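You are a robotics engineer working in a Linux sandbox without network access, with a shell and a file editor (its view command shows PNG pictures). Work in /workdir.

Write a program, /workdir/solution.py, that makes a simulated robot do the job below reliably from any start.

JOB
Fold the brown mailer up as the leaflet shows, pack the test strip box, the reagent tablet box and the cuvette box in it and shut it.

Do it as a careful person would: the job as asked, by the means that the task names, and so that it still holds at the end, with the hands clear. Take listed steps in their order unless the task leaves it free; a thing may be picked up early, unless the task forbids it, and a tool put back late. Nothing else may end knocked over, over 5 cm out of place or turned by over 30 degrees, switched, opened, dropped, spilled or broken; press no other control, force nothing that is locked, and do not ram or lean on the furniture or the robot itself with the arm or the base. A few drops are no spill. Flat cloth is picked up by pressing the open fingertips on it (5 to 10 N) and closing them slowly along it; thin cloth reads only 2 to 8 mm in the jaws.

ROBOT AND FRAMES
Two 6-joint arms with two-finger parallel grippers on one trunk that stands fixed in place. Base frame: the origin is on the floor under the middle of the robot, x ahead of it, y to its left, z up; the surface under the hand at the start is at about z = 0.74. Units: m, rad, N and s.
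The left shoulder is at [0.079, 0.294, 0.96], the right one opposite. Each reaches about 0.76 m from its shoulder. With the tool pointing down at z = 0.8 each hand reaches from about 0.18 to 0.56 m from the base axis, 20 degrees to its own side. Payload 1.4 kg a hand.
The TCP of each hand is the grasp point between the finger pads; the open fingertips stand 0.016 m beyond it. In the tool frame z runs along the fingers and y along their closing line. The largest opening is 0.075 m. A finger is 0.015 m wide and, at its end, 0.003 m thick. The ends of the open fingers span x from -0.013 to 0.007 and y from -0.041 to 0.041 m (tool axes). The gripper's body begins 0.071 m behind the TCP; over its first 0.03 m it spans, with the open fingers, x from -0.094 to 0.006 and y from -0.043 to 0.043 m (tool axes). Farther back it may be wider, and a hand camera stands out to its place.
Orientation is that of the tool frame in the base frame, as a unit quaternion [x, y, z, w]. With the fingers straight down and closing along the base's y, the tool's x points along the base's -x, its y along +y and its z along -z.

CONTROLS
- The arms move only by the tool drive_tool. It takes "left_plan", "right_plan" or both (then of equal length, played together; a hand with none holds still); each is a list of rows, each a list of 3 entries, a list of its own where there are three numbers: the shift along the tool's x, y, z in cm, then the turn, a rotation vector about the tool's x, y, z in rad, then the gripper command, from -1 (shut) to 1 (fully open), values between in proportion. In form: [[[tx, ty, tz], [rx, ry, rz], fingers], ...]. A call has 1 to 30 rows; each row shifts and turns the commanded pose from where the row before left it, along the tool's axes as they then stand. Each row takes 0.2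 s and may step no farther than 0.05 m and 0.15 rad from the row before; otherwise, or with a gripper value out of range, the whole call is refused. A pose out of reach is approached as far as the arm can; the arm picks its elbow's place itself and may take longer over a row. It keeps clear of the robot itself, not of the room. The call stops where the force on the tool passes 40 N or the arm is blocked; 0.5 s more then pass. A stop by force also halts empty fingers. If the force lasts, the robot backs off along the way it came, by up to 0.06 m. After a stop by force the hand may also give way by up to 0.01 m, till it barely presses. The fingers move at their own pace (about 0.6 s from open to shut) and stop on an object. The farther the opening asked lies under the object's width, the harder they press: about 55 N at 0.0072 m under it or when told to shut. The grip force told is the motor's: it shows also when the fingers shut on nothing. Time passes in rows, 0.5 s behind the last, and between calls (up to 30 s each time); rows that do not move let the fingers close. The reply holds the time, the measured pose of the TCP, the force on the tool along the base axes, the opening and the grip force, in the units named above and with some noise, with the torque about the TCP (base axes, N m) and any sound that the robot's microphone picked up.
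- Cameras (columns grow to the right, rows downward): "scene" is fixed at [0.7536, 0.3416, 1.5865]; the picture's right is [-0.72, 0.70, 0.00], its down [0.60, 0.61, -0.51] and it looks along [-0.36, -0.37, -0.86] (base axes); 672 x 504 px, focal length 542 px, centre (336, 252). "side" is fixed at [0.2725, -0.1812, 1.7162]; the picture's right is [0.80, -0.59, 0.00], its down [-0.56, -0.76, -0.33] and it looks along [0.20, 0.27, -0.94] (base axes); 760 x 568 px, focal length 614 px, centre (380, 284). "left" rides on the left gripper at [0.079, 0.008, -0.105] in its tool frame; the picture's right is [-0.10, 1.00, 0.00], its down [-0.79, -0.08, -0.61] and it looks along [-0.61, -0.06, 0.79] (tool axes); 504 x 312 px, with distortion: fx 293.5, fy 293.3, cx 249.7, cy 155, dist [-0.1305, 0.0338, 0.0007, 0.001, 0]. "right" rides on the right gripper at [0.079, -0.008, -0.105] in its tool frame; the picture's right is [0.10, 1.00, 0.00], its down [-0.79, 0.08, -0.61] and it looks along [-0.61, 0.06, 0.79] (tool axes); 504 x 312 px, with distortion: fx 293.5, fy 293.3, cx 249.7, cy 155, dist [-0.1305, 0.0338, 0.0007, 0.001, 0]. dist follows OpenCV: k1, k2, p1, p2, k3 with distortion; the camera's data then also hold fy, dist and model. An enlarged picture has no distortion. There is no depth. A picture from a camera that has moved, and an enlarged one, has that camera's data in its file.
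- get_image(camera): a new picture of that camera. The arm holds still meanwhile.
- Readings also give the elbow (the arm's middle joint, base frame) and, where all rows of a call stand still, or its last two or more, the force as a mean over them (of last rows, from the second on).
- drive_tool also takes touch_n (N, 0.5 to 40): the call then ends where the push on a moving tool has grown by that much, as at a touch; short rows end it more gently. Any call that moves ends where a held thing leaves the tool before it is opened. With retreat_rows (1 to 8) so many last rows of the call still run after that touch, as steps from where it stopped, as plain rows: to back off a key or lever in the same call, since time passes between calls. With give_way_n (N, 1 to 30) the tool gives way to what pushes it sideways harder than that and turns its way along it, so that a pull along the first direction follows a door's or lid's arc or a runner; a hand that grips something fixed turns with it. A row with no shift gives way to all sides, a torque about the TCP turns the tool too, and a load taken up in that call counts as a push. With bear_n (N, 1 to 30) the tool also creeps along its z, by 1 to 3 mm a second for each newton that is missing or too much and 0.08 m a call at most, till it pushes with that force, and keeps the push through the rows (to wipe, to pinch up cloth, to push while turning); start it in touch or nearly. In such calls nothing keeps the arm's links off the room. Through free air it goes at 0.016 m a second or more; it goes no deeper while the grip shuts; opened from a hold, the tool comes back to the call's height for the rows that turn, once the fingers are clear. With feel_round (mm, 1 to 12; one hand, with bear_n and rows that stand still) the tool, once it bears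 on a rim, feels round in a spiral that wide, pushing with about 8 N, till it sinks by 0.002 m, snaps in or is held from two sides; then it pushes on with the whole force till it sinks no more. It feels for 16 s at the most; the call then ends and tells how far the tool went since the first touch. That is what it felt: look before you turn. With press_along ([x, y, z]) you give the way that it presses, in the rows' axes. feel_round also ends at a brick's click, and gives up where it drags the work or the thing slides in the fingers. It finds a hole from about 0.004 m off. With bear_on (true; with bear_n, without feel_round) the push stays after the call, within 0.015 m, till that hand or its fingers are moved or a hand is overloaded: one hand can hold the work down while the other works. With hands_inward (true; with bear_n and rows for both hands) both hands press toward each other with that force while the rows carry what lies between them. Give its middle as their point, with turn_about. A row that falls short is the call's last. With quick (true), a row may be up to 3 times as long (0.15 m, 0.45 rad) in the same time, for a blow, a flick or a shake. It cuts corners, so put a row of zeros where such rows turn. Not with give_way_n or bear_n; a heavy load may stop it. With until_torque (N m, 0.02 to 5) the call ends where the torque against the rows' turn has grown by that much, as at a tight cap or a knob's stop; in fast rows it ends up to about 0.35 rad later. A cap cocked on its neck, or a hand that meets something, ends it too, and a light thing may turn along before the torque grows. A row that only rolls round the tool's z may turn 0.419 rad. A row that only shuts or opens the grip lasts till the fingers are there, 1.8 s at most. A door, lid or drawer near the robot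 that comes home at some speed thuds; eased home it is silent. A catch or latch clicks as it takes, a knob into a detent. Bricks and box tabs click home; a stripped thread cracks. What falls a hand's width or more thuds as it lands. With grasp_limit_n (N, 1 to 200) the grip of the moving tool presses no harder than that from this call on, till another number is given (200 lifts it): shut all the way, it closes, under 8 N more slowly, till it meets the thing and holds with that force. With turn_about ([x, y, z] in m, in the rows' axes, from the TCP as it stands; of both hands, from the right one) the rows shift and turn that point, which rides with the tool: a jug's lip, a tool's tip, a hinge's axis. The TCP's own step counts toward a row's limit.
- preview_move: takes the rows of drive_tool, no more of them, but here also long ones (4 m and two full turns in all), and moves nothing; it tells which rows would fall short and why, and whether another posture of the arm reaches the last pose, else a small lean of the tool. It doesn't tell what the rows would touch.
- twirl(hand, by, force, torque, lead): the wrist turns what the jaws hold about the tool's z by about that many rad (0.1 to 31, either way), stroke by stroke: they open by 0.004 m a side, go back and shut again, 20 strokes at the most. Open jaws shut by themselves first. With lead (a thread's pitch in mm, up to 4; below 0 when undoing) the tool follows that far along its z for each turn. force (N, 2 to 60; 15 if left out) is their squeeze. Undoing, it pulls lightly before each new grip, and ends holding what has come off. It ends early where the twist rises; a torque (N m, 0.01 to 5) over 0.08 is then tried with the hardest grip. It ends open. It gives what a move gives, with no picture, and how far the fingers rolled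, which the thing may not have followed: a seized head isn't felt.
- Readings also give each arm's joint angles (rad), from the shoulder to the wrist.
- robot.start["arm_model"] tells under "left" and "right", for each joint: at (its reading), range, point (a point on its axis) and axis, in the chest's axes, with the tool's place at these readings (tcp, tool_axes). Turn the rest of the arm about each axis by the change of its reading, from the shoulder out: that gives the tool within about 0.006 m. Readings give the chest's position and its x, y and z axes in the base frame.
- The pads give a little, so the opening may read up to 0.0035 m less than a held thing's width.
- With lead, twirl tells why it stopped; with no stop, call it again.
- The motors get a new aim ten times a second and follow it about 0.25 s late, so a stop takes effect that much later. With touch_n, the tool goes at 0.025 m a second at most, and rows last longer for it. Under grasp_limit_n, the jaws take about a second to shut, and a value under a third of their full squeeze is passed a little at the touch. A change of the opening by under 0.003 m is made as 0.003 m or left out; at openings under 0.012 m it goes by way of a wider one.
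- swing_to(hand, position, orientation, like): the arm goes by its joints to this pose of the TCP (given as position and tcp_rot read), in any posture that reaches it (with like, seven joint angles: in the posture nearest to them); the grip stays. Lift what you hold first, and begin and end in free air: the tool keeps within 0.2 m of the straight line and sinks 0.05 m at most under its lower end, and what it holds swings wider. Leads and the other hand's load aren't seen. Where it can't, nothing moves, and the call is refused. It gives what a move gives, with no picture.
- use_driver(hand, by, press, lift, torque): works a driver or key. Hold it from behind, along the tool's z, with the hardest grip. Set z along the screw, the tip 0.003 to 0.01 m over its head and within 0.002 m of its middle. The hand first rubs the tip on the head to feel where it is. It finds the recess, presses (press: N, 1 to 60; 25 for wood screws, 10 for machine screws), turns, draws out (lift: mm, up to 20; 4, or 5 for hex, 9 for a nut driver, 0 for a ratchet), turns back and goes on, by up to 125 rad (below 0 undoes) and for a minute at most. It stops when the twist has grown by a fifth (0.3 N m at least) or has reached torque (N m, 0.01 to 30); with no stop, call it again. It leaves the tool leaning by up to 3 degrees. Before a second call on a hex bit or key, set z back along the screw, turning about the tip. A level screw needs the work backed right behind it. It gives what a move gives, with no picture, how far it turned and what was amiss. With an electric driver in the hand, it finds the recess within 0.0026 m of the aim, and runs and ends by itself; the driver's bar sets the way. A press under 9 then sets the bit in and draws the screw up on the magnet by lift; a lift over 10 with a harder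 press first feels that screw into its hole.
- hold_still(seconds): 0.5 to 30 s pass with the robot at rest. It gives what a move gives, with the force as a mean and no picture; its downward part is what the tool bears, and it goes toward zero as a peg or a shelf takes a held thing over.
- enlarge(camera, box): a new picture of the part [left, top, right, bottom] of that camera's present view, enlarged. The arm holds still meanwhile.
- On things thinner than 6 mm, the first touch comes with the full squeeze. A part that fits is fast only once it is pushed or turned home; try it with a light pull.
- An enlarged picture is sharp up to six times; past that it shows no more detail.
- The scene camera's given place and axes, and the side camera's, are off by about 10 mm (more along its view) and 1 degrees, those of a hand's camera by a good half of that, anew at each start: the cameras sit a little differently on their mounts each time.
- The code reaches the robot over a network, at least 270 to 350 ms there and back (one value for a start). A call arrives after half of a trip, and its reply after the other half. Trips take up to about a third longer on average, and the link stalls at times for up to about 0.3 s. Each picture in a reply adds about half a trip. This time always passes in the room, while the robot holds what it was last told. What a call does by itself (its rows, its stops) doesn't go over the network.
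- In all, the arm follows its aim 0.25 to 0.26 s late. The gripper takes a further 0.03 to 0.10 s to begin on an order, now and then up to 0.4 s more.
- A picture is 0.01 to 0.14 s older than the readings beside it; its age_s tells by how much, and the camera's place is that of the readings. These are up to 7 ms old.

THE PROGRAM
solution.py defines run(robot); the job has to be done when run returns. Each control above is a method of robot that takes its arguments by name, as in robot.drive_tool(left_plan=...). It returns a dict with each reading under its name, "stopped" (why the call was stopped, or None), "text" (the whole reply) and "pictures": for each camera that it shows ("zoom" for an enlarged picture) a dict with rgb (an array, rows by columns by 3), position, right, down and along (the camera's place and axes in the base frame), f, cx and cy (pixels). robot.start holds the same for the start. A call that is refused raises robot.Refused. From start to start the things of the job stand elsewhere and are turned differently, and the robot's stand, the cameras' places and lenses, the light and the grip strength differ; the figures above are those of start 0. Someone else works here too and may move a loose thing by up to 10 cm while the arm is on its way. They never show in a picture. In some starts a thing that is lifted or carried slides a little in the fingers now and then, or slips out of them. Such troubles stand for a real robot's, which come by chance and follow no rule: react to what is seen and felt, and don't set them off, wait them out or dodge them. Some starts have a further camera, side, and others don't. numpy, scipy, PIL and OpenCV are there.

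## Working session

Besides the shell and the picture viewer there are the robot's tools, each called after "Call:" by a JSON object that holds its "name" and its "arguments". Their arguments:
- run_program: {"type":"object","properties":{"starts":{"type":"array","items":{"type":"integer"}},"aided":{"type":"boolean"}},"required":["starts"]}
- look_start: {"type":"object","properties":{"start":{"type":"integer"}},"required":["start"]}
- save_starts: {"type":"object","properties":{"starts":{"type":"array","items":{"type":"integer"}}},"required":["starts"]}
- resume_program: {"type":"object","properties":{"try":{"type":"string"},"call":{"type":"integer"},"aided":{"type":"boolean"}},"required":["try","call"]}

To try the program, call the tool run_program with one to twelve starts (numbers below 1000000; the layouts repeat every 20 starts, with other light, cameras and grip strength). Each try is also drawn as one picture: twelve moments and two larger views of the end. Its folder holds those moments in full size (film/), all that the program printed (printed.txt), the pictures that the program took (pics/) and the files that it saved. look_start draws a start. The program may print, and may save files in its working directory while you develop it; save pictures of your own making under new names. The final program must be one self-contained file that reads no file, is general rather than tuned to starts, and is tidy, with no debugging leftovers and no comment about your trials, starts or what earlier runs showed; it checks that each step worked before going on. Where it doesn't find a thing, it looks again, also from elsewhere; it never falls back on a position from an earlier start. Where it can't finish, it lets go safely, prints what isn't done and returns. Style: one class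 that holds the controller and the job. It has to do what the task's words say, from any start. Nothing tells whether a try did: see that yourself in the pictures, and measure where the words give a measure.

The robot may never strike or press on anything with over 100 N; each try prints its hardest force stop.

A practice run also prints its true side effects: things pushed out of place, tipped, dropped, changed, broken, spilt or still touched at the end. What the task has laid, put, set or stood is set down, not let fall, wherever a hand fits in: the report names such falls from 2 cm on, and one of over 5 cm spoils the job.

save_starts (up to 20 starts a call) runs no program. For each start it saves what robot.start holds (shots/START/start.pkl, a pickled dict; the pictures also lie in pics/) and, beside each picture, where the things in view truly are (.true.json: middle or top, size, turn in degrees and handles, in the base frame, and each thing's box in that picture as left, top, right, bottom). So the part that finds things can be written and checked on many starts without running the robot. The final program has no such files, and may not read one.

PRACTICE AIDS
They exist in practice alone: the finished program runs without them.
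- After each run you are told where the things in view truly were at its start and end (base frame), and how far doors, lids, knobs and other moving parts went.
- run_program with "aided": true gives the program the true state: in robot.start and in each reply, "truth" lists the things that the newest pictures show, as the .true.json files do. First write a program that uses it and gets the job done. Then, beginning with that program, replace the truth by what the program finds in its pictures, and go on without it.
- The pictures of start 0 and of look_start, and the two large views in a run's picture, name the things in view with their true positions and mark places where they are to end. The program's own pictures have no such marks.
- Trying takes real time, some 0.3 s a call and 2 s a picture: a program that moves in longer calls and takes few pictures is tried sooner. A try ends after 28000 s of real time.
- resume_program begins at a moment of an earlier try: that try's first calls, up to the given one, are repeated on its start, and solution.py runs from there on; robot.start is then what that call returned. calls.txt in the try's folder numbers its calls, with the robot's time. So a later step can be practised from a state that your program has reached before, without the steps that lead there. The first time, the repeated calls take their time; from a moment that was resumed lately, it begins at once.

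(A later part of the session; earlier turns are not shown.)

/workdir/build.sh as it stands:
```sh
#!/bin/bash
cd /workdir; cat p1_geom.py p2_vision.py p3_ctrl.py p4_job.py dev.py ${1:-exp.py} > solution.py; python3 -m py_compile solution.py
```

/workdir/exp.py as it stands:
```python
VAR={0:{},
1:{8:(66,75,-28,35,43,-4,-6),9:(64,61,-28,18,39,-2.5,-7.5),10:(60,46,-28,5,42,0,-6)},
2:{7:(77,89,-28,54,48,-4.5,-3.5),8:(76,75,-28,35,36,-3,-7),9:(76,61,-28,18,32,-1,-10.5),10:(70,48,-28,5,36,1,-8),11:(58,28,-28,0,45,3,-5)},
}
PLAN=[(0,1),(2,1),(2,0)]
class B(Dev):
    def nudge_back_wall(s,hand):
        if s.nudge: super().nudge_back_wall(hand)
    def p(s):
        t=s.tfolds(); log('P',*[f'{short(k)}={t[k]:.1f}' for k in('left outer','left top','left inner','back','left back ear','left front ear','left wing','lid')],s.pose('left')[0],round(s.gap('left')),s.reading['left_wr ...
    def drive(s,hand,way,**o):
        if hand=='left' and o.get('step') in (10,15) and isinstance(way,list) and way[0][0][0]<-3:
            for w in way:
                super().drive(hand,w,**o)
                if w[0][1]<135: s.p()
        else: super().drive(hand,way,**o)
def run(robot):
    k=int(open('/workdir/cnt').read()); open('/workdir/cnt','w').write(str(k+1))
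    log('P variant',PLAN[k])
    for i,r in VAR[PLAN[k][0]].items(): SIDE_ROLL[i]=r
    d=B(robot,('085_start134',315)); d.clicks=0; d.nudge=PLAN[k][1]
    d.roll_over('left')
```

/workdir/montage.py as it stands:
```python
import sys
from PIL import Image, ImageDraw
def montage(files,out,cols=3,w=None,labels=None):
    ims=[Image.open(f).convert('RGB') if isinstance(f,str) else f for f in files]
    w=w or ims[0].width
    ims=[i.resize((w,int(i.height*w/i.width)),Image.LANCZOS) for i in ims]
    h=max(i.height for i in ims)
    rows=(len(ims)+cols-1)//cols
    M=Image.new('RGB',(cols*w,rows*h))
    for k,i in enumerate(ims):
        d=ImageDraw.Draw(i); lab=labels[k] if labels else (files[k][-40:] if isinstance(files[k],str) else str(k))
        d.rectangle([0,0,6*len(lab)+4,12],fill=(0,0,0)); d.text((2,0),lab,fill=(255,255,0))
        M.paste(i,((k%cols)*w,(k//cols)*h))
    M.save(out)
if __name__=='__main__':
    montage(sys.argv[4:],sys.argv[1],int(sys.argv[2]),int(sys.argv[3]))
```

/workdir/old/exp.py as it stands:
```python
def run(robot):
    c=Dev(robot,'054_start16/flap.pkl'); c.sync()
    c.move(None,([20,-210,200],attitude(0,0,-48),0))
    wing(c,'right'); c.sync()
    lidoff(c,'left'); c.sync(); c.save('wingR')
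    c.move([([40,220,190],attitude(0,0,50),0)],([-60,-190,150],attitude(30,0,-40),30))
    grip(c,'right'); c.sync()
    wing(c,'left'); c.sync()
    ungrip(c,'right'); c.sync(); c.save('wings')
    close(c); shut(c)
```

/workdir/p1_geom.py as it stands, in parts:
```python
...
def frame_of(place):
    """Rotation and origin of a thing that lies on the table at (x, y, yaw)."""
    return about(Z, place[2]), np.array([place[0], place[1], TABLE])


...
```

```bash
cd /workdir; grep -h "^P\|^X" runs/09[456]_start134/log.txt | cut -c1-200
```

```text
P variant (0, 1)
P lo=84.1 lt=7.0 li=6.1 back=85.5 lbe=88.3 lfe=89.8 lw=12.4 lid=6.0 [ -7.7 119.   81.2] 61 [2.9, 1.7, -1.2]
P lo=90.4 lt=13.2 li=11.0 back=85.5 lbe=90.1 lfe=90.0 lw=12.4 lid=6.0 [-9.9 98.2 77.7] 61 [-1.1, 2.5, 2.9]
P lo=90.4 lt=28.9 li=13.3 back=85.5 lbe=90.1 lfe=90.0 lw=12.4 lid=6.0 [-10.   87.9  70.9] 54 [-1.8, 2.1, 2.9]
P lo=89.9 lt=57.1 li=13.0 back=85.5 lbe=89.5 lfe=90.0 lw=12.4 lid=6.0 [-9.3 85.9 62.8] 46 [0.1, -0.5, 0.8]
P lo=86.1 lt=85.6 li=16.4 back=85.5 lbe=93.9 lfe=89.9 lw=12.4 lid=6.0 [-9.6 89.3 53.7] 42 [-2.3, 1.1, 5.7]
P lo=87.8 lt=89.9 li=39.5 back=84.0 lbe=89.1 lfe=89.9 lw=12.4 lid=6.0 [-9.7 88.2 41.5] 46 [-1.9, 0.6, 2.7]
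P lo=88.6 lt=92.1 li=55.7 back=84.1 lbe=89.6 lfe=89.4 lw=12.4 lid=6.0 [-10.8  88.1  25.7] 46 [-1.1, 0.3, 3.8]
P lo=88.7 lt=92.4 li=59.3 back=84.2 lbe=89.7 lfe=89.4 lw=12.4 lid=6.0 [-11.   87.7  18.9] 46 [0.9, -1.2, 2.5]
P variant (2, 1)
P lo=84.1 lt=6.9 li=6.0 back=85.5 lbe=87.7 lfe=89.8 lw=10.2 lid=6.0 [ -7.9 118.9  80.8] 61 [0.7, 0.9, -1.6]
P lo=90.4 lt=12.9 li=10.8 back=85.5 lbe=90.1 lfe=90.0 lw=10.2 lid=6.0 [-9.8 98.4 77.5] 61 [-0.1, 2.0, 0.4]
P lo=90.4 lt=26.7 li=13.1 back=85.5 lbe=90.7 lfe=90.1 lw=10.2 lid=6.0 [-10.2  88.8  72.4] 48 [-1.1, 2.3, 1.9]
P lo=90.3 lt=51.7 li=12.3 back=85.5 lbe=93.1 lfe=90.0 lw=10.2 lid=6.0 [-9.6 87.3 66.3] 36 [-1.2, 0.2, 3.9]
P lo=86.3 lt=71.6 li=37.0 back=85.5 lbe=89.0 lfe=89.9 lw=10.2 lid=6.0 [-10.1  90.1  54.7] 32 [-0.3, 0.1, 6.7]
P lo=87.8 lt=65.2 li=71.4 back=85.5 lbe=88.8 lfe=89.9 lw=10.2 lid=6.0 [-10.2  89.5  44.4] 36 [1.3, -1.8, 4.4]
P lo=88.5 lt=60.3 li=89.5 back=77.2 lbe=89.0 lfe=89.9 lw=10.2 lid=6.0 [-10.8  88.1  25.8] 46 [-1.6, 1.0, 2.8]
P lo=88.7 lt=58.8 li=93.9 back=77.3 lbe=89.1 lfe=89.9 lw=10.2 lid=6.0 [-10.   86.7  18.7] 46 [-0.9, 0.6, 2.5]
P variant (2, 0)
P lo=83.5 lt=6.9 li=6.0 back=80.3 lbe=87.9 lfe=89.8 lw=9.4 lid=6.0 [ -8.4 119.6  80.9] 61 [0.4, 2.3, 3.1]
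P lo=90.4 lt=12.1 li=10.1 back=80.3 lbe=90.1 lfe=90.0 lw=9.4 lid=6.0 [-9.8 99.5 77.4] 61 [-0.1, 3.1, 2.1]
P lo=90.4 lt=27.4 li=12.9 back=80.3 lbe=90.2 lfe=90.1 lw=9.4 lid=6.0 [-9.9 89.5 71.2] 48 [0.2, 1.4, 3.2]
P lo=90.3 lt=52.9 li=11.9 back=80.3 lbe=90.0 lfe=89.9 lw=9.4 lid=6.0 [-9.7 87.3 65.8] 36 [0.8, -0.6, 1.2]
P lo=89.9 lt=63.1 li=41.2 back=80.3 lbe=89.5 lfe=89.9 lw=9.4 lid=6.0 [-10.   87.8  55.9] 32 [-1.9, -0.9, 4.0]
P lo=89.7 lt=64.6 li=75.9 back=80.3 lbe=89.4 lfe=89.9 lw=9.4 lid=6.0 [-11.   90.   43.6] 36 [-2.6, 1.7, 3.8]
P lo=88.4 lt=75.7 li=77.1 back=81.3 lbe=89.1 lfe=89.9 lw=9.4 lid=6.0 [-11.7  90.3  25.5] 46 [1.1, -1.2, 2.8]
P lo=88.5 lt=75.1 li=80.6 back=81.3 lbe=89.2 lfe=89.9 lw=9.4 lid=6.0 [-10.7  89.3  18.1] 46 [-1.3, 1.2, 2.2]
```

```bash
cd /workdir; python3 - <<'E'
s=open('exp.py').read()
s=s.replace("}\nPLAN=[(0,1),(2,1),(2,0)]","""3:{8:(67,75,-28,35,50,-4.5,-6),9:(63,61,-28,18,48,-3,-7.5),10:(57,46,-28,5,50,0,-6)},
4:{7:(78,89,-28,54,54,-4.5,-3.5),8:(74,75,-28,35,48,-3.5,-7),9:(71,61,-28,18,46,-2,-9),10:(62,46,-28,5,48,1,-7)},
}
PLAN=[(3,1),(4,1)]""")
open('exp.py','w').write(s)
E
echo 0 > cnt; ./build.sh
```

```text
(no output)
```

Call:
{"name": "resume_program", "arguments": {"try": "085_start134", "call": 315, "aided": true}}

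```text
start 134: the program ran to its end; ended at 630 s after 18 calls; force stops 0; side effects: kit box front is still touched; kit box left inner is still touched; picture: runs/097_start134/film.png
truly, at the start (base frame, m): brown mailer middle [0.413, -0.045, 0.741], turned -88.0 degrees; test strip box middle [0.427, 0.297, 0.748], turned -49.0 degrees; brown mailer inside top [0.417, -0.045, 0.743], turned -88.0 degrees; reagent tablet box middle [0.573, 0.173, 0.749], turned 158.0 degrees; cuvette box middle [0.584, -0.242, 0.748], turned 28.0 degrees; brown mailer front wall middle [0.329, -0.048, 0.741], turned to 0.0 degrees (shut 90.0, open 0.0); brown mailer right front ear middle [0.334, -0.166, 0.741], turned to -0.0 degrees (shut 90.0, open 0.0); brown mailer left front ear middle [0.326, 0.071, 0.741], turned to -0.0 degrees (shut 90.0, open 0.0); brown mailer right outer wall middle [0.417, -0.174, 0.741], turned to -0.0 degrees (shut 90.0, open 0.0); brown mailer left wall top middle [0.407, 0.118, 0.741], turned to 0.0 degrees (shut 90.0, open 0.0); brown mailer left inner wall middle [0.406, 0.151, 0.741], turned to 0.0 degrees (shut 90.0, open 0.0); brown mailer left outer wall middle [0.409, 0.084, 0.741], turned to -0.0 degrees (shut 90.0, open 0.0); brown mailer right wall top middle [0.419, -0.208, 0.741], turned to 0.0 degrees (shut 90.0, open 0.0); brown mailer right inner wall middle [0.42, -0.241, 0.741], turned to 0.0 degrees (shut 90.0, open 0.0); brown mailer back wall middle [0.498, -0.042, 0.741], turned to -0.0 degrees (shut 90.0, open 0.0); brown mailer right back ear middle [0.5, -0.161, 0.741], turned to 0.0 degrees (shut 90.0, open 0.0)
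truly, at the end (base frame, m): brown mailer middle [0.368, 0.005, 0.741], turned -90.0 degrees; test strip box middle [0.374, 0.432, 0.748], turned -90.0 degrees; brown mailer inside top [0.372, 0.006, 0.743], turned -90.0 degrees; reagent tablet box middle [0.48, 0.432, 0.749], turned 90.0 degrees; cuvette box middle [0.373, -0.43, 0.748], turned 89.0 degrees; brown mailer left front ear middle [0.337, 0.1, 0.77], turned to 89.9 degrees (shut 90.0, open 0.0); brown mailer left outer wall middle [0.367, 0.104, 0.772], turned to 89.9 degrees (shut 90.0, open 0.0); brown mailer left inner wall middle [0.367, 0.083, 0.776], turned to 64.4 degrees (shut 90.0, open 0.0); brown mailer left wall top middle [0.367, 0.1, 0.803], turned to 87.9 degrees (shut 90.0, open 0.0); brown mailer right front ear middle [0.338, -0.091, 0.77], turned to 87.6 degrees (shut 90.0, open 0.0); brown mailer left back ear middle [0.401, 0.101, 0.773], turned to 89.5 degrees (shut 90.0, open 0.0); brown mailer front wall middle [0.314, 0.005, 0.772], turned to 90.7 degrees (shut 90.0, open 0.0); brown mailer right back ear middle [0.402, -0.089, 0.773], turned to 89.6 degrees (shut 90.0, open 0.0); brown mailer right outer wall middle [0.368, -0.124, 0.742], turned to 0.8 degrees (shut 90.0, open 0.0); brown mailer left lid wing middle [0.425, 0.115, 0.855], turned to 11.9 degrees (shut 90.0, open 0.0); brown mailer back wall middle [0.425, 0.006, 0.772], turned to 83.5 degrees (shut 90.0, open 0.0)
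truly, parts that move: brown mailer front wall turns from 90 (shut) to 0 (open) degrees: 0 at the start, 0 to 90.8 on the way, 90.7 at the end; brown mailer right front ear turns from 90 (shut) to 0 (open) degrees: -0 at the start, -0 to 87.6 on the way, 87.6 at the end; brown mailer left front ear turns from 90 (shut) to 0 (open) degrees: -0 at the start, -0 to 90 on the way, 89.9 at the end; brown mailer right outer wall turns from 90 (shut) to 0 (open) degrees: -0 at the start, -0 to 3.3 on the way, 0.8 at the end; brown mailer left wall top turns from 90 (shut) to 0 (open) degrees: 0 at the start, 0 to 87.9 on the way, 87.9 at the end; brown mailer left inner wall turns from 90 (shut) to 0 (open) degrees: 0 at the start, 0 to 64.5 on the way, 64.4 at the end; brown mailer left outer wall turns from 90 (shut) to 0 (open) degrees: -0 at the start, -0 to 90.4 on the way, 89.9 at the end; brown mailer right wall top turns from 90 (shut) to 0 (open) degrees: 0 at the start, 0 to 0.8 on the way, 0.7 at the end
```

Call:
{"name": "resume_program", "arguments": {"try": "085_start134", "call": 315, "aided": true}}

```text
start 134: the program ran to its end; ended at 631 s after 18 calls; force stops 0; side effects: kit box front is still touched; kit box left inner is still touched; picture: runs/098_start134/film.png
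truly, at the start (base frame, m): brown mailer middle [0.413, -0.045, 0.741], turned -88.0 degrees; test strip box middle [0.427, 0.297, 0.748], turned -49.0 degrees; brown mailer inside top [0.417, -0.045, 0.743], turned -88.0 degrees; reagent tablet box middle [0.573, 0.173, 0.749], turned 158.0 degrees; cuvette box middle [0.584, -0.242, 0.748], turned 28.0 degrees; brown mailer front wall middle [0.329, -0.048, 0.741], turned to 0.0 degrees (shut 90.0, open 0.0); brown mailer right front ear middle [0.334, -0.166, 0.741], turned to -0.0 degrees (shut 90.0, open 0.0); brown mailer left front ear middle [0.326, 0.071, 0.741], turned to -0.0 degrees (shut 90.0, open 0.0); brown mailer right outer wall middle [0.417, -0.174, 0.741], turned to -0.0 degrees (shut 90.0, open 0.0); brown mailer left wall top middle [0.407, 0.118, 0.741], turned to 0.0 degrees (shut 90.0, open 0.0); brown mailer left inner wall middle [0.406, 0.151, 0.741], turned to 0.0 degrees (shut 90.0, open 0.0); brown mailer left outer wall middle [0.409, 0.084, 0.741], turned to -0.0 degrees (shut 90.0, open 0.0); brown mailer right wall top middle [0.419, -0.208, 0.741], turned to 0.0 degrees (shut 90.0, open 0.0); brown mailer right inner wall middle [0.42, -0.241, 0.741], turned to 0.0 degrees (shut 90.0, open 0.0); brown mailer back wall middle [0.498, -0.042, 0.741], turned to -0.0 degrees (shut 90.0, open 0.0); brown mailer right back ear middle [0.5, -0.161, 0.741], turned to 0.0 degrees (shut 90.0, open 0.0)
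truly, at the end (base frame, m): brown mailer middle [0.368, 0.005, 0.741], turned -90.0 degrees; test strip box middle [0.374, 0.432, 0.748], turned -90.0 degrees; brown mailer inside top [0.372, 0.005, 0.743], turned -90.0 degrees; reagent tablet box middle [0.48, 0.432, 0.749], turned 90.0 degrees; cuvette box middle [0.373, -0.43, 0.748], turned 89.0 degrees; brown mailer left front ear middle [0.338, 0.1, 0.77], turned to 89.9 degrees (shut 90.0, open 0.0); brown mailer left inner wall middle [0.368, 0.085, 0.779], turned to 87.9 degrees (shut 90.0, open 0.0); brown mailer left outer wall middle [0.368, 0.104, 0.772], turned to 88.5 degrees (shut 90.0, open 0.0); brown mailer left wall top middle [0.368, 0.102, 0.804], turned to 64.8 degrees (shut 90.0, open 0.0); brown mailer right front ear middle [0.339, -0.091, 0.77], turned to 87.6 degrees (shut 90.0, open 0.0); brown mailer left back ear middle [0.404, 0.101, 0.775], turned to 89.1 degrees (shut 90.0, open 0.0); brown mailer front wall middle [0.315, 0.005, 0.772], turned to 90.9 degrees (shut 90.0, open 0.0); brown mailer right back ear middle [0.405, -0.09, 0.775], turned to 89.6 degrees (shut 90.0, open 0.0); brown mailer right outer wall middle [0.368, -0.124, 0.742], turned to 0.8 degrees (shut 90.0, open 0.0); brown mailer back wall middle [0.428, 0.005, 0.772], turned to 78.7 degrees (shut 90.0, open 0.0); brown mailer left lid wing middle [0.436, 0.114, 0.854], turned to 10.3 degrees (shut 90.0, open 0.0)
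truly, parts that move: brown mailer front wall turns from 90 (shut) to 0 (open) degrees: 0 at the start, 0 to 91 on the way, 90.9 at the end; brown mailer right front ear turns from 90 (shut) to 0 (open) degrees: -0 at the start, -0 to 87.6 on the way, 87.6 at the end; brown mailer left front ear turns from 90 (shut) to 0 (open) degrees: -0 at the start, -0 to 90.1 on the way, 89.9 at the end; brown mailer right outer wall turns from 90 (shut) to 0 (open) degrees: -0 at the start, -0 to 3.3 on the way, 0.8 at the end; brown mailer left wall top turns from 90 (shut) to 0 (open) degrees: 0 at the start, 0 to 70.2 on the way, 64.8 at the end; brown mailer left inner wall turns from 90 (shut) to 0 (open) degrees: 0 at the start, 0 to 87.9 on the way, 87.9 at the end; brown mailer left outer wall turns from 90 (shut) to 0 (open) degrees: -0 at the start, -0 to 90.4 on the way, 88.5 at the end; brown mailer right wall top turns from 90 (shut) to 0 (open) degrees: 0 at the start, 0 to 0.8 on the way, 0.7 at the end
```

```bash
cd /workdir; grep -h "^P\|^X" runs/09[78]_start134/log.txt | cut -c1-200
```

```text
P variant (3, 1)
P lo=84.1 lt=6.9 li=6.1 back=85.7 lbe=88.2 lfe=89.8 lw=11.9 lid=6.0 [ -7.3 118.7  81.2] 61 [-2.6, 1.7, 3.0]
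P lo=90.4 lt=12.8 li=10.7 back=85.7 lbe=90.1 lfe=90.0 lw=11.9 lid=6.0 [-9.9 98.2 78.1] 61 [0.0, 1.7, 1.1]
P lo=90.4 lt=28.4 li=13.4 back=85.7 lbe=90.1 lfe=90.0 lw=11.9 lid=6.0 [-10.   87.5  71.2] 54 [-2.0, 2.2, 4.8]
P lo=90.4 lt=55.8 li=13.4 back=85.7 lbe=90.0 lfe=90.0 lw=11.9 lid=6.0 [-9.8 82.3 63.1] 50 [0.3, 0.0, 0.7]
P lo=90.4 lt=75.0 li=21.2 back=85.7 lbe=89.9 lfe=89.9 lw=11.9 lid=6.0 [-10.2  81.6  54. ] 47 [-1.2, 1.9, 3.4]
P lo=90.3 lt=80.4 li=41.0 back=82.6 lbe=89.8 lfe=89.9 lw=11.9 lid=6.0 [-9.8 82.  42.8] 50 [-2.5, 1.3, 3.5]
P lo=90.1 lt=84.7 li=63.4 back=83.1 lbe=89.7 lfe=89.9 lw=11.9 lid=6.0 [-10.6  88.   25.6] 47 [-1.7, 0.9, 3.1]
P lo=89.9 lt=87.9 li=64.5 back=83.4 lbe=89.5 lfe=89.9 lw=11.9 lid=6.0 [-11.   87.3  18.2] 47 [0.6, -0.7, 3.3]
P variant (4, 1)
P lo=84.6 lt=6.5 li=5.4 back=85.4 lbe=88.0 lfe=89.8 lw=10.3 lid=6.0 [ -7.1 118.6  81. ] 61 [-0.6, -0.7, -2.5]
P lo=90.4 lt=12.7 li=10.7 back=85.4 lbe=90.1 lfe=90.0 lw=10.3 lid=6.0 [-9.9 98.1 78.1] 61 [-0.2, 1.7, 1.5]
P lo=90.4 lt=25.3 li=13.1 back=85.4 lbe=90.2 lfe=90.1 lw=10.3 lid=6.0 [-10.3  90.4  71.5] 54 [-2.4, 1.4, 3.0]
P lo=90.3 lt=48.3 li=17.7 back=85.4 lbe=91.9 lfe=89.9 lw=10.3 lid=6.0 [-10.2  88.5  63. ] 48 [-2.0, 1.2, 4.6]
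P lo=88.1 lt=69.6 li=33.9 back=85.4 lbe=89.9 lfe=89.9 lw=10.3 lid=6.0 [-10.4  89.8  53.6] 45 [-0.6, 1.3, 3.7]
P lo=87.5 lt=70.2 li=60.1 back=85.4 lbe=88.8 lfe=89.9 lw=10.3 lid=6.0 [-11.1  87.7  42.1] 48 [-1.9, 0.9, 2.7]
P lo=88.3 lt=66.3 li=81.3 back=78.6 lbe=89.0 lfe=89.9 lw=10.3 lid=6.0 [-11.1  87.3  25.9] 48 [-2.0, 1.3, 2.3]
P lo=88.5 lt=64.8 li=87.9 back=78.7 lbe=89.1 lfe=89.9 lw=10.3 lid=6.0 [-10.8  87.1  18.7] 45 [0.8, -1.2, 2.3]
```

```bash
cd /workdir; python3 - <<'E'
s=open('exp.py').read()
s=s.replace("}\nPLAN=[(3,1),(4,1)]","""5:{7:(71,89,-28,54,54,-4.5,-3.5),8:(66,75,-28,35,50,-2.5,-6),9:(65,61,-28,18,48,0,-7.5),10:(59,46,-28,5,48,2,-6)},
}
PLAN=[(4,1,0),(4,1,-14),(5,1,0)]""")
s=s.replace("""                super().drive(hand,w,**o)
                if w[0][1]<135: s.p()""","""                super().drive(hand,(w[0]+[s.du,0,0],*w[1:]),**o)
                if w[0][1]<135: s.p()
                if s.pics and w[0][1]<95 and w[0][2]>22:
                    for c in s.robot.start['pictures'] if 0 else ('scene','side'):
                        try:
                            p=s.robot.get_image(camera=c)['pictures'][c]; d=frame_of(s.place)[0]@[10,95,110]+frame_of(s.place)[1]-np.array(p['position'])*1000
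                            x,y,z=np.array([p['right'],p['down'],p['along']])@d; x=p['cx']+p['f']*x/z; y=p['cy']+p['f']*y/z
                            s.robot.enlarge(camera=c,box=[int(x-70),int(y-55),int(x+70),int(y+55)])
                        except s.robot.Refused: pass""")
s=s.replace("d.nudge=PLAN[k][1]","d.nudge=PLAN[k][1]; d.du=PLAN[k][2]; d.pics=k==0")
open('exp.py','w').write(s)
E
echo 0 > cnt; ./build.sh
```

```text
(no output)
```

Call:
{"name": "resume_program", "arguments": {"try": "085_start134", "call": 315, "aided": true}}

```text
start 134: the program ran to its end; ended at 642 s after 38 calls; force stops 0; side effects: kit box front is still touched; kit box left inner is still touched; picture: runs/099_start134/film.png
truly, at the start (base frame, m): brown mailer middle [0.413, -0.045, 0.741], turned -88.0 degrees; test strip box middle [0.427, 0.297, 0.748], turned -49.0 degrees; brown mailer inside top [0.417, -0.045, 0.743], turned -88.0 degrees; reagent tablet box middle [0.573, 0.173, 0.749], turned 158.0 degrees; cuvette box middle [0.584, -0.242, 0.748], turned 28.0 degrees; brown mailer front wall middle [0.329, -0.048, 0.741], turned to 0.0 degrees (shut 90.0, open 0.0); brown mailer right front ear middle [0.334, -0.166, 0.741], turned to -0.0 degrees (shut 90.0, open 0.0); brown mailer left front ear middle [0.326, 0.071, 0.741], turned to -0.0 degrees (shut 90.0, open 0.0); brown mailer right outer wall middle [0.417, -0.174, 0.741], turned to -0.0 degrees (shut 90.0, open 0.0); brown mailer left wall top middle [0.407, 0.118, 0.741], turned to 0.0 degrees (shut 90.0, open 0.0); brown mailer left inner wall middle [0.406, 0.151, 0.741], turned to 0.0 degrees (shut 90.0, open 0.0); brown mailer left outer wall middle [0.409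, 0.084, 0.741], turned to -0.0 degrees (shut 90.0, open 0.0); brown mailer right wall top middle [0.419, -0.208, 0.741], turned to 0.0 degrees (shut 90.0, open 0.0); brown mailer right inner wall middle [0.42, -0.241, 0.741], turned to 0.0 degrees (shut 90.0, open 0.0); brown mailer back wall middle [0.498, -0.042, 0.741], turned to -0.0 degrees (shut 90.0, open 0.0); brown mailer right back ear middle [0.5, -0.161, 0.741], turned to 0.0 degrees (shut 90.0, open 0.0)
truly, at the end (base frame, m): brown mailer middle [0.368, 0.006, 0.741], turned -90.0 degrees; test strip box middle [0.374, 0.432, 0.748], turned -90.0 degrees; brown mailer inside top [0.372, 0.006, 0.743], turned -90.0 degrees; reagent tablet box middle [0.48, 0.432, 0.749], turned 90.0 degrees; cuvette box middle [0.373, -0.43, 0.748], turned 89.0 degrees; brown mailer left front ear middle [0.338, 0.1, 0.77], turned to 89.9 degrees (shut 90.0, open 0.0); brown mailer left inner wall middle [0.368, 0.085, 0.78], turned to 91.7 degrees (shut 90.0, open 0.0); brown mailer left outer wall middle [0.368, 0.105, 0.772], turned to 88.6 degrees (shut 90.0, open 0.0); brown mailer left wall top middle [0.368, 0.102, 0.804], turned to 60.5 degrees (shut 90.0, open 0.0); brown mailer right front ear middle [0.338, -0.09, 0.77], turned to 87.6 degrees (shut 90.0, open 0.0); brown mailer left back ear middle [0.405, 0.101, 0.775], turned to 89.1 degrees (shut 90.0, open 0.0); brown mailer front wall middle [0.314, 0.005, 0.772], turned to 90.7 degrees (shut 90.0, open 0.0); brown mailer right outer wall middle [0.368, -0.123, 0.742], turned to 0.8 degrees (shut 90.0, open 0.0); brown mailer right back ear middle [0.405, -0.089, 0.775], turned to 89.6 degrees (shut 90.0, open 0.0); brown mailer back wall middle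 [0.429, 0.006, 0.771], turned to 77.7 degrees (shut 90.0, open 0.0); brown mailer left lid wing middle [0.438, 0.115, 0.854], turned to 10.2 degrees (shut 90.0, open 0.0)
truly, parts that move: brown mailer front wall turns from 90 (shut) to 0 (open) degrees: 0 at the start, 0 to 90.9 on the way, 90.7 at the end; brown mailer right front ear turns from 90 (shut) to 0 (open) degrees: -0 at the start, -0 to 87.6 on the way, 87.6 at the end; brown mailer left front ear turns from 90 (shut) to 0 (open) degrees: -0 at the start, -0 to 90.1 on the way, 89.9 at the end; brown mailer right outer wall turns from 90 (shut) to 0 (open) degrees: -0 at the start, -0 to 3.3 on the way, 0.8 at the end; brown mailer left wall top turns from 90 (shut) to 0 (open) degrees: 0 at the start, 0 to 67.3 on the way, 60.5 at the end; brown mailer left inner wall turns from 90 (shut) to 0 (open) degrees: 0 at the start, 0 to 91.7 on the way, 91.7 at the end; brown mailer left outer wall turns from 90 (shut) to 0 (open) degrees: -0 at the start, -0 to 90.4 on the way, 88.6 at the end; brown mailer right wall top turns from 90 (shut) to 0 (open) degrees: 0 at the start, 0 to 0.8 on the way, 0.7 at the end
```

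Call:
{"name": "resume_program", "arguments": {"try": "085_start134", "call": 315, "aided": true}}

```text
start 134: the program ran to its end; ended at 630 s after 18 calls; force stops 0; side effects: kit box front is still touched; kit box left inner is still touched; picture: runs/100_start134/film.png
truly, at the start (base frame, m): brown mailer middle [0.413, -0.045, 0.741], turned -88.0 degrees; test strip box middle [0.427, 0.297, 0.748], turned -49.0 degrees; brown mailer inside top [0.417, -0.045, 0.743], turned -88.0 degrees; reagent tablet box middle [0.573, 0.173, 0.749], turned 158.0 degrees; cuvette box middle [0.584, -0.242, 0.748], turned 28.0 degrees; brown mailer front wall middle [0.329, -0.048, 0.741], turned to 0.0 degrees (shut 90.0, open 0.0); brown mailer right front ear middle [0.334, -0.166, 0.741], turned to -0.0 degrees (shut 90.0, open 0.0); brown mailer left front ear middle [0.326, 0.071, 0.741], turned to -0.0 degrees (shut 90.0, open 0.0); brown mailer right outer wall middle [0.417, -0.174, 0.741], turned to -0.0 degrees (shut 90.0, open 0.0); brown mailer left wall top middle [0.407, 0.118, 0.741], turned to 0.0 degrees (shut 90.0, open 0.0); brown mailer left inner wall middle [0.406, 0.151, 0.741], turned to 0.0 degrees (shut 90.0, open 0.0); brown mailer left outer wall middle [0.409, 0.084, 0.741], turned to -0.0 degrees (shut 90.0, open 0.0); brown mailer right wall top middle [0.419, -0.208, 0.741], turned to 0.0 degrees (shut 90.0, open 0.0); brown mailer right inner wall middle [0.42, -0.241, 0.741], turned to 0.0 degrees (shut 90.0, open 0.0); brown mailer back wall middle [0.498, -0.042, 0.741], turned to -0.0 degrees (shut 90.0, open 0.0); brown mailer right back ear middle [0.5, -0.161, 0.741], turned to 0.0 degrees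 (shut 90.0, open 0.0)
truly, at the end (base frame, m): brown mailer middle [0.365, 0.007, 0.741], turned -88.0 degrees; test strip box middle [0.374, 0.432, 0.748], turned -90.0 degrees; brown mailer inside top [0.369, 0.007, 0.743], turned -88.0 degrees; reagent tablet box middle [0.48, 0.432, 0.749], turned 90.0 degrees; cuvette box middle [0.373, -0.43, 0.748], turned 89.0 degrees; brown mailer left front ear middle [0.333, 0.101, 0.77], turned to 89.4 degrees (shut 90.0, open 0.0); brown mailer left inner wall middle [0.363, 0.085, 0.776], turned to 55.2 degrees (shut 90.0, open 0.0); brown mailer left outer wall middle [0.363, 0.106, 0.772], turned to 88.8 degrees (shut 90.0, open 0.0); brown mailer left wall top middle [0.363, 0.103, 0.802], turned to 95.6 degrees (shut 90.0, open 0.0); brown mailer right front ear middle [0.339, -0.09, 0.77], turned to 87.6 degrees (shut 90.0, open 0.0); brown mailer left back ear middle [0.395, 0.103, 0.772], turned to 89.7 degrees (shut 90.0, open 0.0); brown mailer front wall middle [0.312, 0.005, 0.772], turned to 91.1 degrees (shut 90.0, open 0.0); brown mailer right back ear middle [0.401, -0.087, 0.772], turned to 89.6 degrees (shut 90.0, open 0.0); brown mailer right outer wall middle [0.369, -0.122, 0.742], turned to 0.8 degrees (shut 90.0, open 0.0); brown mailer left lid wing middle [0.417, 0.118, 0.855], turned to 9.4 degrees (shut 90.0, open 0.0); brown mailer right wall top middle [0.37, -0.156, 0.742], turned to 0.7 degrees (shut 90.0, open 0.0)
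truly, parts that move: brown mailer front wall turns from 90 (shut) to 0 (open) degrees: 0 at the start, 0 to 92.5 on the way, 91.1 at the end; brown mailer right front ear turns from 90 (shut) to 0 (open) degrees: -0 at the start, -0 to 87.6 on the way, 87.6 at the end; brown mailer left front ear turns from 90 (shut) to 0 (open) degrees: -0 at the start, -0 to 90 on the way, 89.4 at the end; brown mailer right outer wall turns from 90 (shut) to 0 (open) degrees: -0 at the start, -0 to 3.2 on the way, 0.8 at the end; brown mailer left wall top turns from 90 (shut) to 0 (open) degrees: 0 at the start, 0 to 95.6 on the way, 95.6 at the end; brown mailer left inner wall turns from 90 (shut) to 0 (open) degrees: 0 at the start, 0 to 55.2 on the way, 55.2 at the end; brown mailer left outer wall turns from 90 (shut) to 0 (open) degrees: -0 at the start, -0 to 90.4 on the way, 88.8 at the end; brown mailer right wall top turns from 90 (shut) to 0 (open) degrees: 0 at the start, 0 to 0.8 on the way, 0.7 at the end
```

Call:
{"name": "resume_program", "arguments": {"try": "085_start134", "call": 315, "aided": true}}

```text
start 134: the program ran to its end; ended at 630 s after 18 calls; force stops 0; side effects: kit box front is still touched; kit box left inner is still touched; picture: runs/101_start134/film.png
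truly, at the start (base frame, m): brown mailer middle [0.413, -0.045, 0.741], turned -88.0 degrees; test strip box middle [0.427, 0.297, 0.748], turned -49.0 degrees; brown mailer inside top [0.417, -0.045, 0.743], turned -88.0 degrees; reagent tablet box middle [0.573, 0.173, 0.749], turned 158.0 degrees; cuvette box middle [0.584, -0.242, 0.748], turned 28.0 degrees; brown mailer front wall middle [0.329, -0.048, 0.741], turned to 0.0 degrees (shut 90.0, open 0.0); brown mailer right front ear middle [0.334, -0.166, 0.741], turned to -0.0 degrees (shut 90.0, open 0.0); brown mailer left front ear middle [0.326, 0.071, 0.741], turned to -0.0 degrees (shut 90.0, open 0.0); brown mailer right outer wall middle [0.417, -0.174, 0.741], turned to -0.0 degrees (shut 90.0, open 0.0); brown mailer left wall top middle [0.407, 0.118, 0.741], turned to 0.0 degrees (shut 90.0, open 0.0); brown mailer left inner wall middle [0.406, 0.151, 0.741], turned to 0.0 degrees (shut 90.0, open 0.0); brown mailer left outer wall middle [0.409, 0.084, 0.741], turned to -0.0 degrees (shut 90.0, open 0.0); brown mailer right wall top middle [0.419, -0.208, 0.741], turned to 0.0 degrees (shut 90.0, open 0.0); brown mailer right inner wall middle [0.42, -0.241, 0.741], turned to 0.0 degrees (shut 90.0, open 0.0); brown mailer back wall middle [0.498, -0.042, 0.741], turned to -0.0 degrees (shut 90.0, open 0.0); brown mailer right back ear middle [0.5, -0.161, 0.741], turned to 0.0 degrees (shut 90.0, open 0.0)
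truly, at the end (base frame, m): brown mailer middle [0.368, 0.005, 0.741], turned -90.0 degrees; test strip box middle [0.374, 0.432, 0.748], turned -90.0 degrees; brown mailer inside top [0.372, 0.005, 0.743], turned -90.0 degrees; reagent tablet box middle [0.48, 0.432, 0.749], turned 90.0 degrees; cuvette box middle [0.373, -0.43, 0.748], turned 89.0 degrees; brown mailer left front ear middle [0.338, 0.1, 0.77], turned to 89.9 degrees (shut 90.0, open 0.0); brown mailer left inner wall middle [0.368, 0.085, 0.78], turned to 92.0 degrees (shut 90.0, open 0.0); brown mailer left outer wall middle [0.368, 0.105, 0.772], turned to 88.6 degrees (shut 90.0, open 0.0); brown mailer left wall top middle [0.368, 0.102, 0.804], turned to 59.7 degrees (shut 90.0, open 0.0); brown mailer right front ear middle [0.338, -0.091, 0.77], turned to 87.6 degrees (shut 90.0, open 0.0); brown mailer left back ear middle [0.405, 0.101, 0.775], turned to 89.1 degrees (shut 90.0, open 0.0); brown mailer front wall middle [0.315, 0.005, 0.772], turned to 90.7 degrees (shut 90.0, open 0.0); brown mailer right outer wall middle [0.368, -0.124, 0.742], turned to 0.8 degrees (shut 90.0, open 0.0); brown mailer right back ear middle [0.405, -0.09, 0.775], turned to 89.6 degrees (shut 90.0, open 0.0); brown mailer back wall middle [0.429, 0.006, 0.771], turned to 77.4 degrees (shut 90.0, open 0.0); brown mailer left lid wing middle [0.438, 0.115, 0.854], turned to 10.2 degrees (shut 90.0, open 0.0)
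truly, parts that move: brown mailer front wall turns from 90 (shut) to 0 (open) degrees: 0 at the start, 0 to 90.9 on the way, 90.7 at the end; brown mailer right front ear turns from 90 (shut) to 0 (open) degrees: -0 at the start, -0 to 87.6 on the way, 87.6 at the end; brown mailer left front ear turns from 90 (shut) to 0 (open) degrees: -0 at the start, -0 to 90.1 on the way, 89.9 at the end; brown mailer right outer wall turns from 90 (shut) to 0 (open) degrees: -0 at the start, -0 to 3.3 on the way, 0.8 at the end; brown mailer left wall top turns from 90 (shut) to 0 (open) degrees: 0 at the start, 0 to 73 on the way, 59.7 at the end; brown mailer left inner wall turns from 90 (shut) to 0 (open) degrees: 0 at the start, 0 to 92 on the way, 92 at the end; brown mailer left outer wall turns from 90 (shut) to 0 (open) degrees: -0 at the start, -0 to 90.4 on the way, 88.6 at the end; brown mailer right wall top turns from 90 (shut) to 0 (open) degrees: 0 at the start, 0 to 0.8 on the way, 0.7 at the end
```

```bash
cd /workdir; grep -h "^P\|^X" runs/{099,100,101}_start134/log.txt | cut -c1-200; ls runs/099_start134/pics/*.png
```

```text
P variant (4, 1, 0)
P lo=84.3 lt=6.8 li=5.9 back=85.6 lbe=87.8 lfe=89.8 lw=10.2 lid=6.0 [ -7.6 118.7  81. ] 61 [0.4, 1.8, 0.5]
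P lo=90.4 lt=13.0 li=10.9 back=85.6 lbe=90.1 lfe=90.0 lw=10.2 lid=6.0 [-9.8 98.3 78. ] 61 [-0.5, -0.4, -1.5]
P lo=90.4 lt=25.5 li=13.2 back=85.6 lbe=90.6 lfe=90.1 lw=10.2 lid=6.0 [-9.8 90.1 71.2] 54 [-2.8, 2.6, 4.1]
P lo=90.3 lt=53.3 li=12.1 back=85.6 lbe=93.5 lfe=90.0 lw=10.2 lid=6.0 [-9.7 89.1 63. ] 48 [-0.1, 0.0, 1.9]
P lo=88.6 lt=65.8 li=39.4 back=85.6 lbe=91.4 lfe=89.9 lw=10.2 lid=6.0 [-10.3  89.9  53.1] 45 [0.7, 0.3, 4.6]
P lo=87.9 lt=67.1 li=61.2 back=85.6 lbe=90.0 lfe=89.9 lw=10.2 lid=6.0 [-10.8  86.5  42.1] 48 [0.6, -1.3, 2.6]
P lo=88.3 lt=62.3 li=84.3 back=77.4 lbe=89.0 lfe=89.9 lw=10.2 lid=6.0 [-10.7  86.6  26.3] 48 [1.1, -1.9, 2.4]
P lo=88.6 lt=60.5 li=91.7 back=77.7 lbe=89.1 lfe=89.9 lw=10.2 lid=6.0 [-10.3  86.7  18.7] 45 [0.5, -1.2, 1.7]
P variant (4, 1, -14)
P lo=84.6 lt=6.9 li=6.0 back=85.1 lbe=88.5 lfe=89.8 lw=9.4 lid=6.0 [-21.8 118.9  81.1] 61 [0.6, 1.8, -0.1]
P lo=90.4 lt=13.8 li=11.6 back=85.1 lbe=90.1 lfe=90.0 lw=9.4 lid=6.0 [-23.7  97.8  77.3] 61 [-2.8, 2.1, 3.3]
P lo=90.4 lt=26.0 li=13.2 back=85.1 lbe=90.1 lfe=90.0 lw=9.4 lid=6.0 [-23.6  90.5  71.7] 54 [-0.2, 1.5, 4.5]
P lo=90.4 lt=54.8 li=11.9 back=85.1 lbe=90.0 lfe=90.0 lw=9.4 lid=6.0 [-23.8  89.5  62.7] 48 [0.0, -0.3, 1.2]
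P lo=87.0 lt=92.3 li=11.0 back=85.1 lbe=89.0 lfe=89.9 lw=9.4 lid=6.0 [-24.4  91.7  52. ] 45 [-1.7, 0.7, 3.5]
P lo=89.2 lt=93.7 li=31.0 back=85.1 lbe=92.2 lfe=89.9 lw=9.4 lid=6.0 [-24.8  87.   42. ] 48 [-1.7, 1.5, 2.3]
P lo=88.6 lt=95.0 li=50.6 back=85.1 lbe=89.7 lfe=89.4 lw=9.4 lid=6.0 [-24.8  87.9  26.2] 48 [-1.0, 0.4, 2.6]
P lo=88.8 lt=95.6 li=55.2 back=85.1 lbe=89.7 lfe=89.4 lw=9.4 lid=6.0 [-24.2  87.3  18.8] 45 [0.1, -0.8, 2.3]
P variant (5, 1, 0)
P lo=84.3 lt=6.8 li=5.9 back=85.6 lbe=87.8 lfe=89.8 lw=10.2 lid=6.0 [ -7.6 118.7  81. ] 61 [0.4, 1.8, 0.5]
P lo=90.4 lt=13.0 li=10.9 back=85.6 lbe=90.1 lfe=90.0 lw=10.2 lid=6.0 [-9.8 98.3 78. ] 61 [-0.5, -0.4, -1.5]
P lo=90.4 lt=32.9 li=13.4 back=85.6 lbe=91.3 lfe=90.1 lw=10.2 lid=6.0 [-9.9 84.8 69.5] 54 [-2.1, 1.9, 2.2]
P lo=89.5 lt=60.0 li=13.0 back=85.6 lbe=92.8 lfe=89.9 lw=10.2 lid=6.0 [-9.7 83.5 61.1] 50 [-1.8, 1.0, 3.1]
P lo=85.8 lt=73.0 li=31.7 back=85.6 lbe=88.2 lfe=89.9 lw=10.2 lid=6.0 [-9.7 87.9 52.7] 47 [-1.5, 0.5, 3.2]
P lo=87.5 lt=66.3 li=65.0 back=85.6 lbe=88.8 lfe=89.9 lw=10.2 lid=6.0 [-9.6 88.4 41.9] 47 [-3.0, 0.5, 3.7]
P lo=88.4 lt=61.4 li=86.5 back=77.3 lbe=89.0 lfe=89.9 lw=10.2 lid=6.0 [-10.   87.5  26. ] 47 [-1.8, 0.7, 3.2]
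P lo=88.6 lt=59.7 li=92.0 back=77.4 lbe=89.1 lfe=89.9 lw=10.2 lid=6.0 [-10.2  86.2  18.3] 47 [0.4, -0.5, 3.0]
runs/099_start134/pics/362_left.png
runs/099_start134/pics/376_scene.png
runs/099_start134/pics/377_zoom.png
runs/099_start134/pics/378_side.png
runs/099_start134/pics/379_zoom.png
runs/099_start134/pics/381_scene.png
runs/099_start134/pics/382_zoom.png
runs/099_start134/pics/383_side.png
runs/099_start134/pics/384_zoom.png
runs/099_start134/pics/386_scene.png
runs/099_start134/pics/387_zoom.png
runs/099_start134/pics/388_side.png
runs/099_start134/pics/389_zoom.png
runs/099_start134/pics/391_scene.png
runs/099_start134/pics/392_zoom.png
runs/099_start134/pics/393_side.png
runs/099_start134/pics/394_zoom.png
runs/099_start134/pics/396_scene.png
runs/099_start134/pics/397_zoom.png
runs/099_start134/pics/398_side.png
runs/099_start134/pics/399_zoom.png
```

```bash
cd /workdir; P=runs/099_start134/pics; python3 montage.py v/m.png 3 500 $P/377_zoom.png $P/382_zoom.png $P/387_zoom.png $P/379_zoom.png $P/384_zoom.png $P/389_zoom.png
```

```text
(no output)
```

View /workdir/v/m.png

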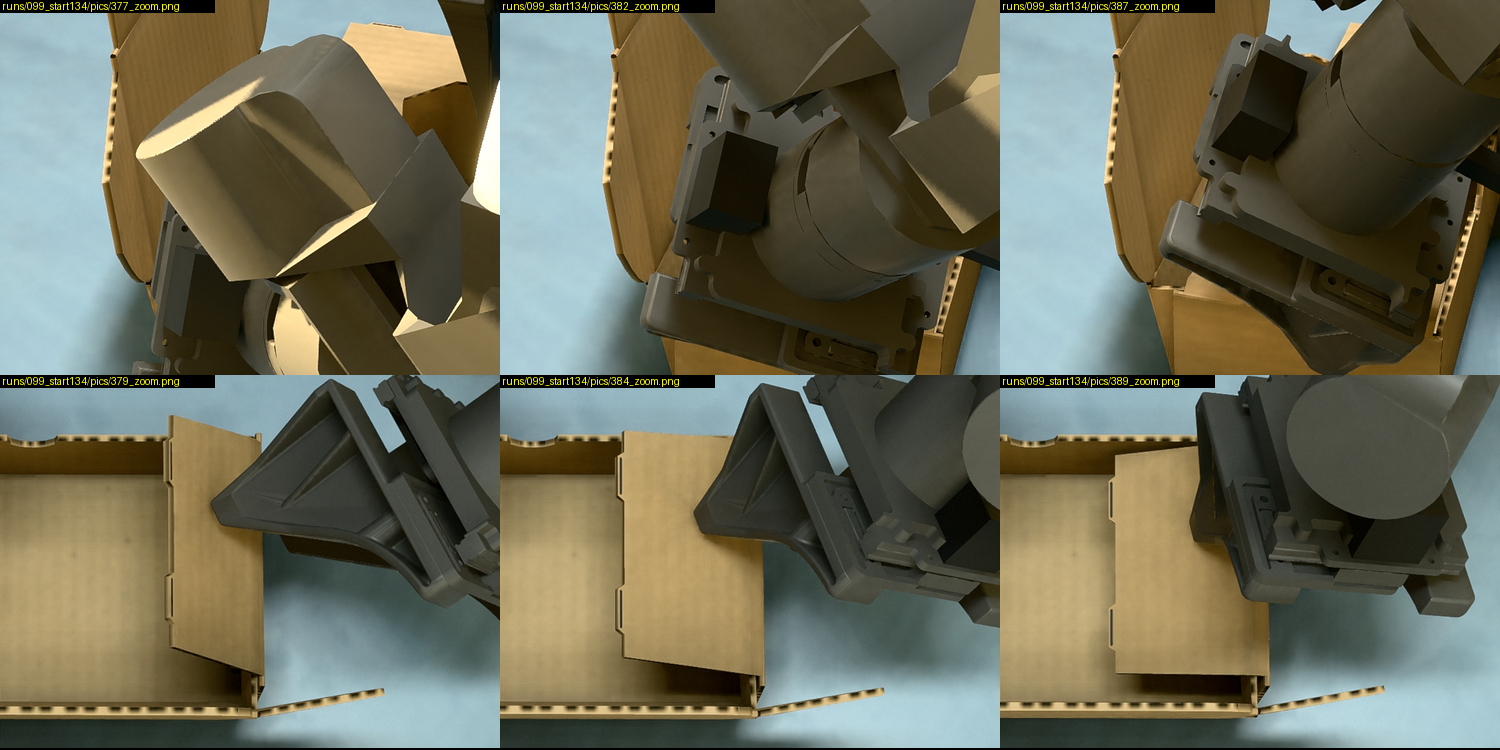

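```bash
cd /workdir; python3 - <<'E'
s=open('exp.py').read()
s=s.replace("PLAN=[(4,1,0),(4,1,-14),(5,1,0)]","PLAN=[(4,1,(-14,0)),(4,1,(0,-14)),(0,1,(-11,-11))]")
s=s.replace("w[0]+[s.du,0,0]","w[0]+[s.du[o['step']==10],0,0]").replace("d.pics=k==0","d.pics=False").replace("if w[0][1]<135: s.p()","if w[0][1]<180: s.p()")
open('exp.py','w').write(s)
E
echo 0 > cnt; ./build.sh; for f in runs/08[35]_start*/log.txt; do awk '/^== 11/,/^== 12/' $f | grep -m4 "roll_over" | grep -o "lw=[0-9]*" | sed "s#^#${f:5:12} #"; done
```

```text
(no output)
```

Call:
{"name": "resume_program", "arguments": {"try": "085_start134", "call": 315, "aided": true}}

```text
start 134: the program ran to its end; ended at 631 s after 18 calls; force stops 0; side effects: kit box front is still touched; kit box left inner is still touched; picture: runs/102_start134/film.png
truly, at the start (base frame, m): brown mailer middle [0.413, -0.045, 0.741], turned -88.0 degrees; test strip box middle [0.427, 0.297, 0.748], turned -49.0 degrees; brown mailer inside top [0.417, -0.045, 0.743], turned -88.0 degrees; reagent tablet box middle [0.573, 0.173, 0.749], turned 158.0 degrees; cuvette box middle [0.584, -0.242, 0.748], turned 28.0 degrees; brown mailer front wall middle [0.329, -0.048, 0.741], turned to 0.0 degrees (shut 90.0, open 0.0); brown mailer right front ear middle [0.334, -0.166, 0.741], turned to -0.0 degrees (shut 90.0, open 0.0); brown mailer left front ear middle [0.326, 0.071, 0.741], turned to -0.0 degrees (shut 90.0, open 0.0); brown mailer right outer wall middle [0.417, -0.174, 0.741], turned to -0.0 degrees (shut 90.0, open 0.0); brown mailer left wall top middle [0.407, 0.118, 0.741], turned to 0.0 degrees (shut 90.0, open 0.0); brown mailer left inner wall middle [0.406, 0.151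, 0.741], turned to 0.0 degrees (shut 90.0, open 0.0); brown mailer left outer wall middle [0.409, 0.084, 0.741], turned to -0.0 degrees (shut 90.0, open 0.0); brown mailer right wall top middle [0.419, -0.208, 0.741], turned to 0.0 degrees (shut 90.0, open 0.0); brown mailer right inner wall middle [0.42, -0.241, 0.741], turned to 0.0 degrees (shut 90.0, open 0.0); brown mailer back wall middle [0.498, -0.042, 0.741], turned to -0.0 degrees (shut 90.0, open 0.0); brown mailer right back ear middle [0.5, -0.161, 0.741], turned to 0.0 degrees (shut 90.0, open 0.0)
truly, at the end (base frame, m): brown mailer middle [0.365, 0.007, 0.741], turned -88.0 degrees; test strip box middle [0.374, 0.432, 0.748], turned -90.0 degrees; brown mailer inside top [0.369, 0.007, 0.743], turned -88.0 degrees; reagent tablet box middle [0.48, 0.432, 0.749], turned 90.0 degrees; cuvette box middle [0.373, -0.43, 0.748], turned 89.0 degrees; brown mailer left inner wall middle [0.363, 0.084, 0.776], turned to 55.3 degrees (shut 90.0, open 0.0); brown mailer left front ear middle [0.333, 0.101, 0.77], turned to 89.4 degrees (shut 90.0, open 0.0); brown mailer left outer wall middle [0.363, 0.106, 0.772], turned to 88.8 degrees (shut 90.0, open 0.0); brown mailer left wall top middle [0.363, 0.103, 0.802], turned to 95.8 degrees (shut 90.0, open 0.0); brown mailer right front ear middle [0.338, -0.09, 0.77], turned to 87.6 degrees (shut 90.0, open 0.0); brown mailer left back ear middle [0.395, 0.103, 0.772], turned to 89.7 degrees (shut 90.0, open 0.0); brown mailer front wall middle [0.312, 0.005, 0.772], turned to 90.8 degrees (shut 90.0, open 0.0); brown mailer right back ear middle [0.401, -0.088, 0.772], turned to 89.6 degrees (shut 90.0, open 0.0); brown mailer right outer wall middle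 [0.369, -0.122, 0.742], turned to 0.8 degrees (shut 90.0, open 0.0); brown mailer left lid wing middle [0.416, 0.117, 0.855], turned to 9.4 degrees (shut 90.0, open 0.0); brown mailer back wall middle [0.422, 0.008, 0.772], turned to 85.3 degrees (shut 90.0, open 0.0)
truly, parts that move: brown mailer front wall turns from 90 (shut) to 0 (open) degrees: 0 at the start, 0 to 92.5 on the way, 90.8 at the end; brown mailer right front ear turns from 90 (shut) to 0 (open) degrees: -0 at the start, -0 to 87.6 on the way, 87.6 at the end; brown mailer left front ear turns from 90 (shut) to 0 (open) degrees: -0 at the start, -0 to 90.1 on the way, 89.4 at the end; brown mailer right outer wall turns from 90 (shut) to 0 (open) degrees: -0 at the start, -0 to 3.2 on the way, 0.8 at the end; brown mailer left wall top turns from 90 (shut) to 0 (open) degrees: 0 at the start, 0 to 95.8 on the way, 95.8 at the end; brown mailer left inner wall turns from 90 (shut) to 0 (open) degrees: 0 at the start, 0 to 55.3 on the way, 55.3 at the end; brown mailer left outer wall turns from 90 (shut) to 0 (open) degrees: -0 at the start, -0 to 90.4 on the way, 88.8 at the end; brown mailer right wall top turns from 90 (shut) to 0 (open) degrees: 0 at the start, 0 to 0.8 on the way, 0.8 at the end
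```

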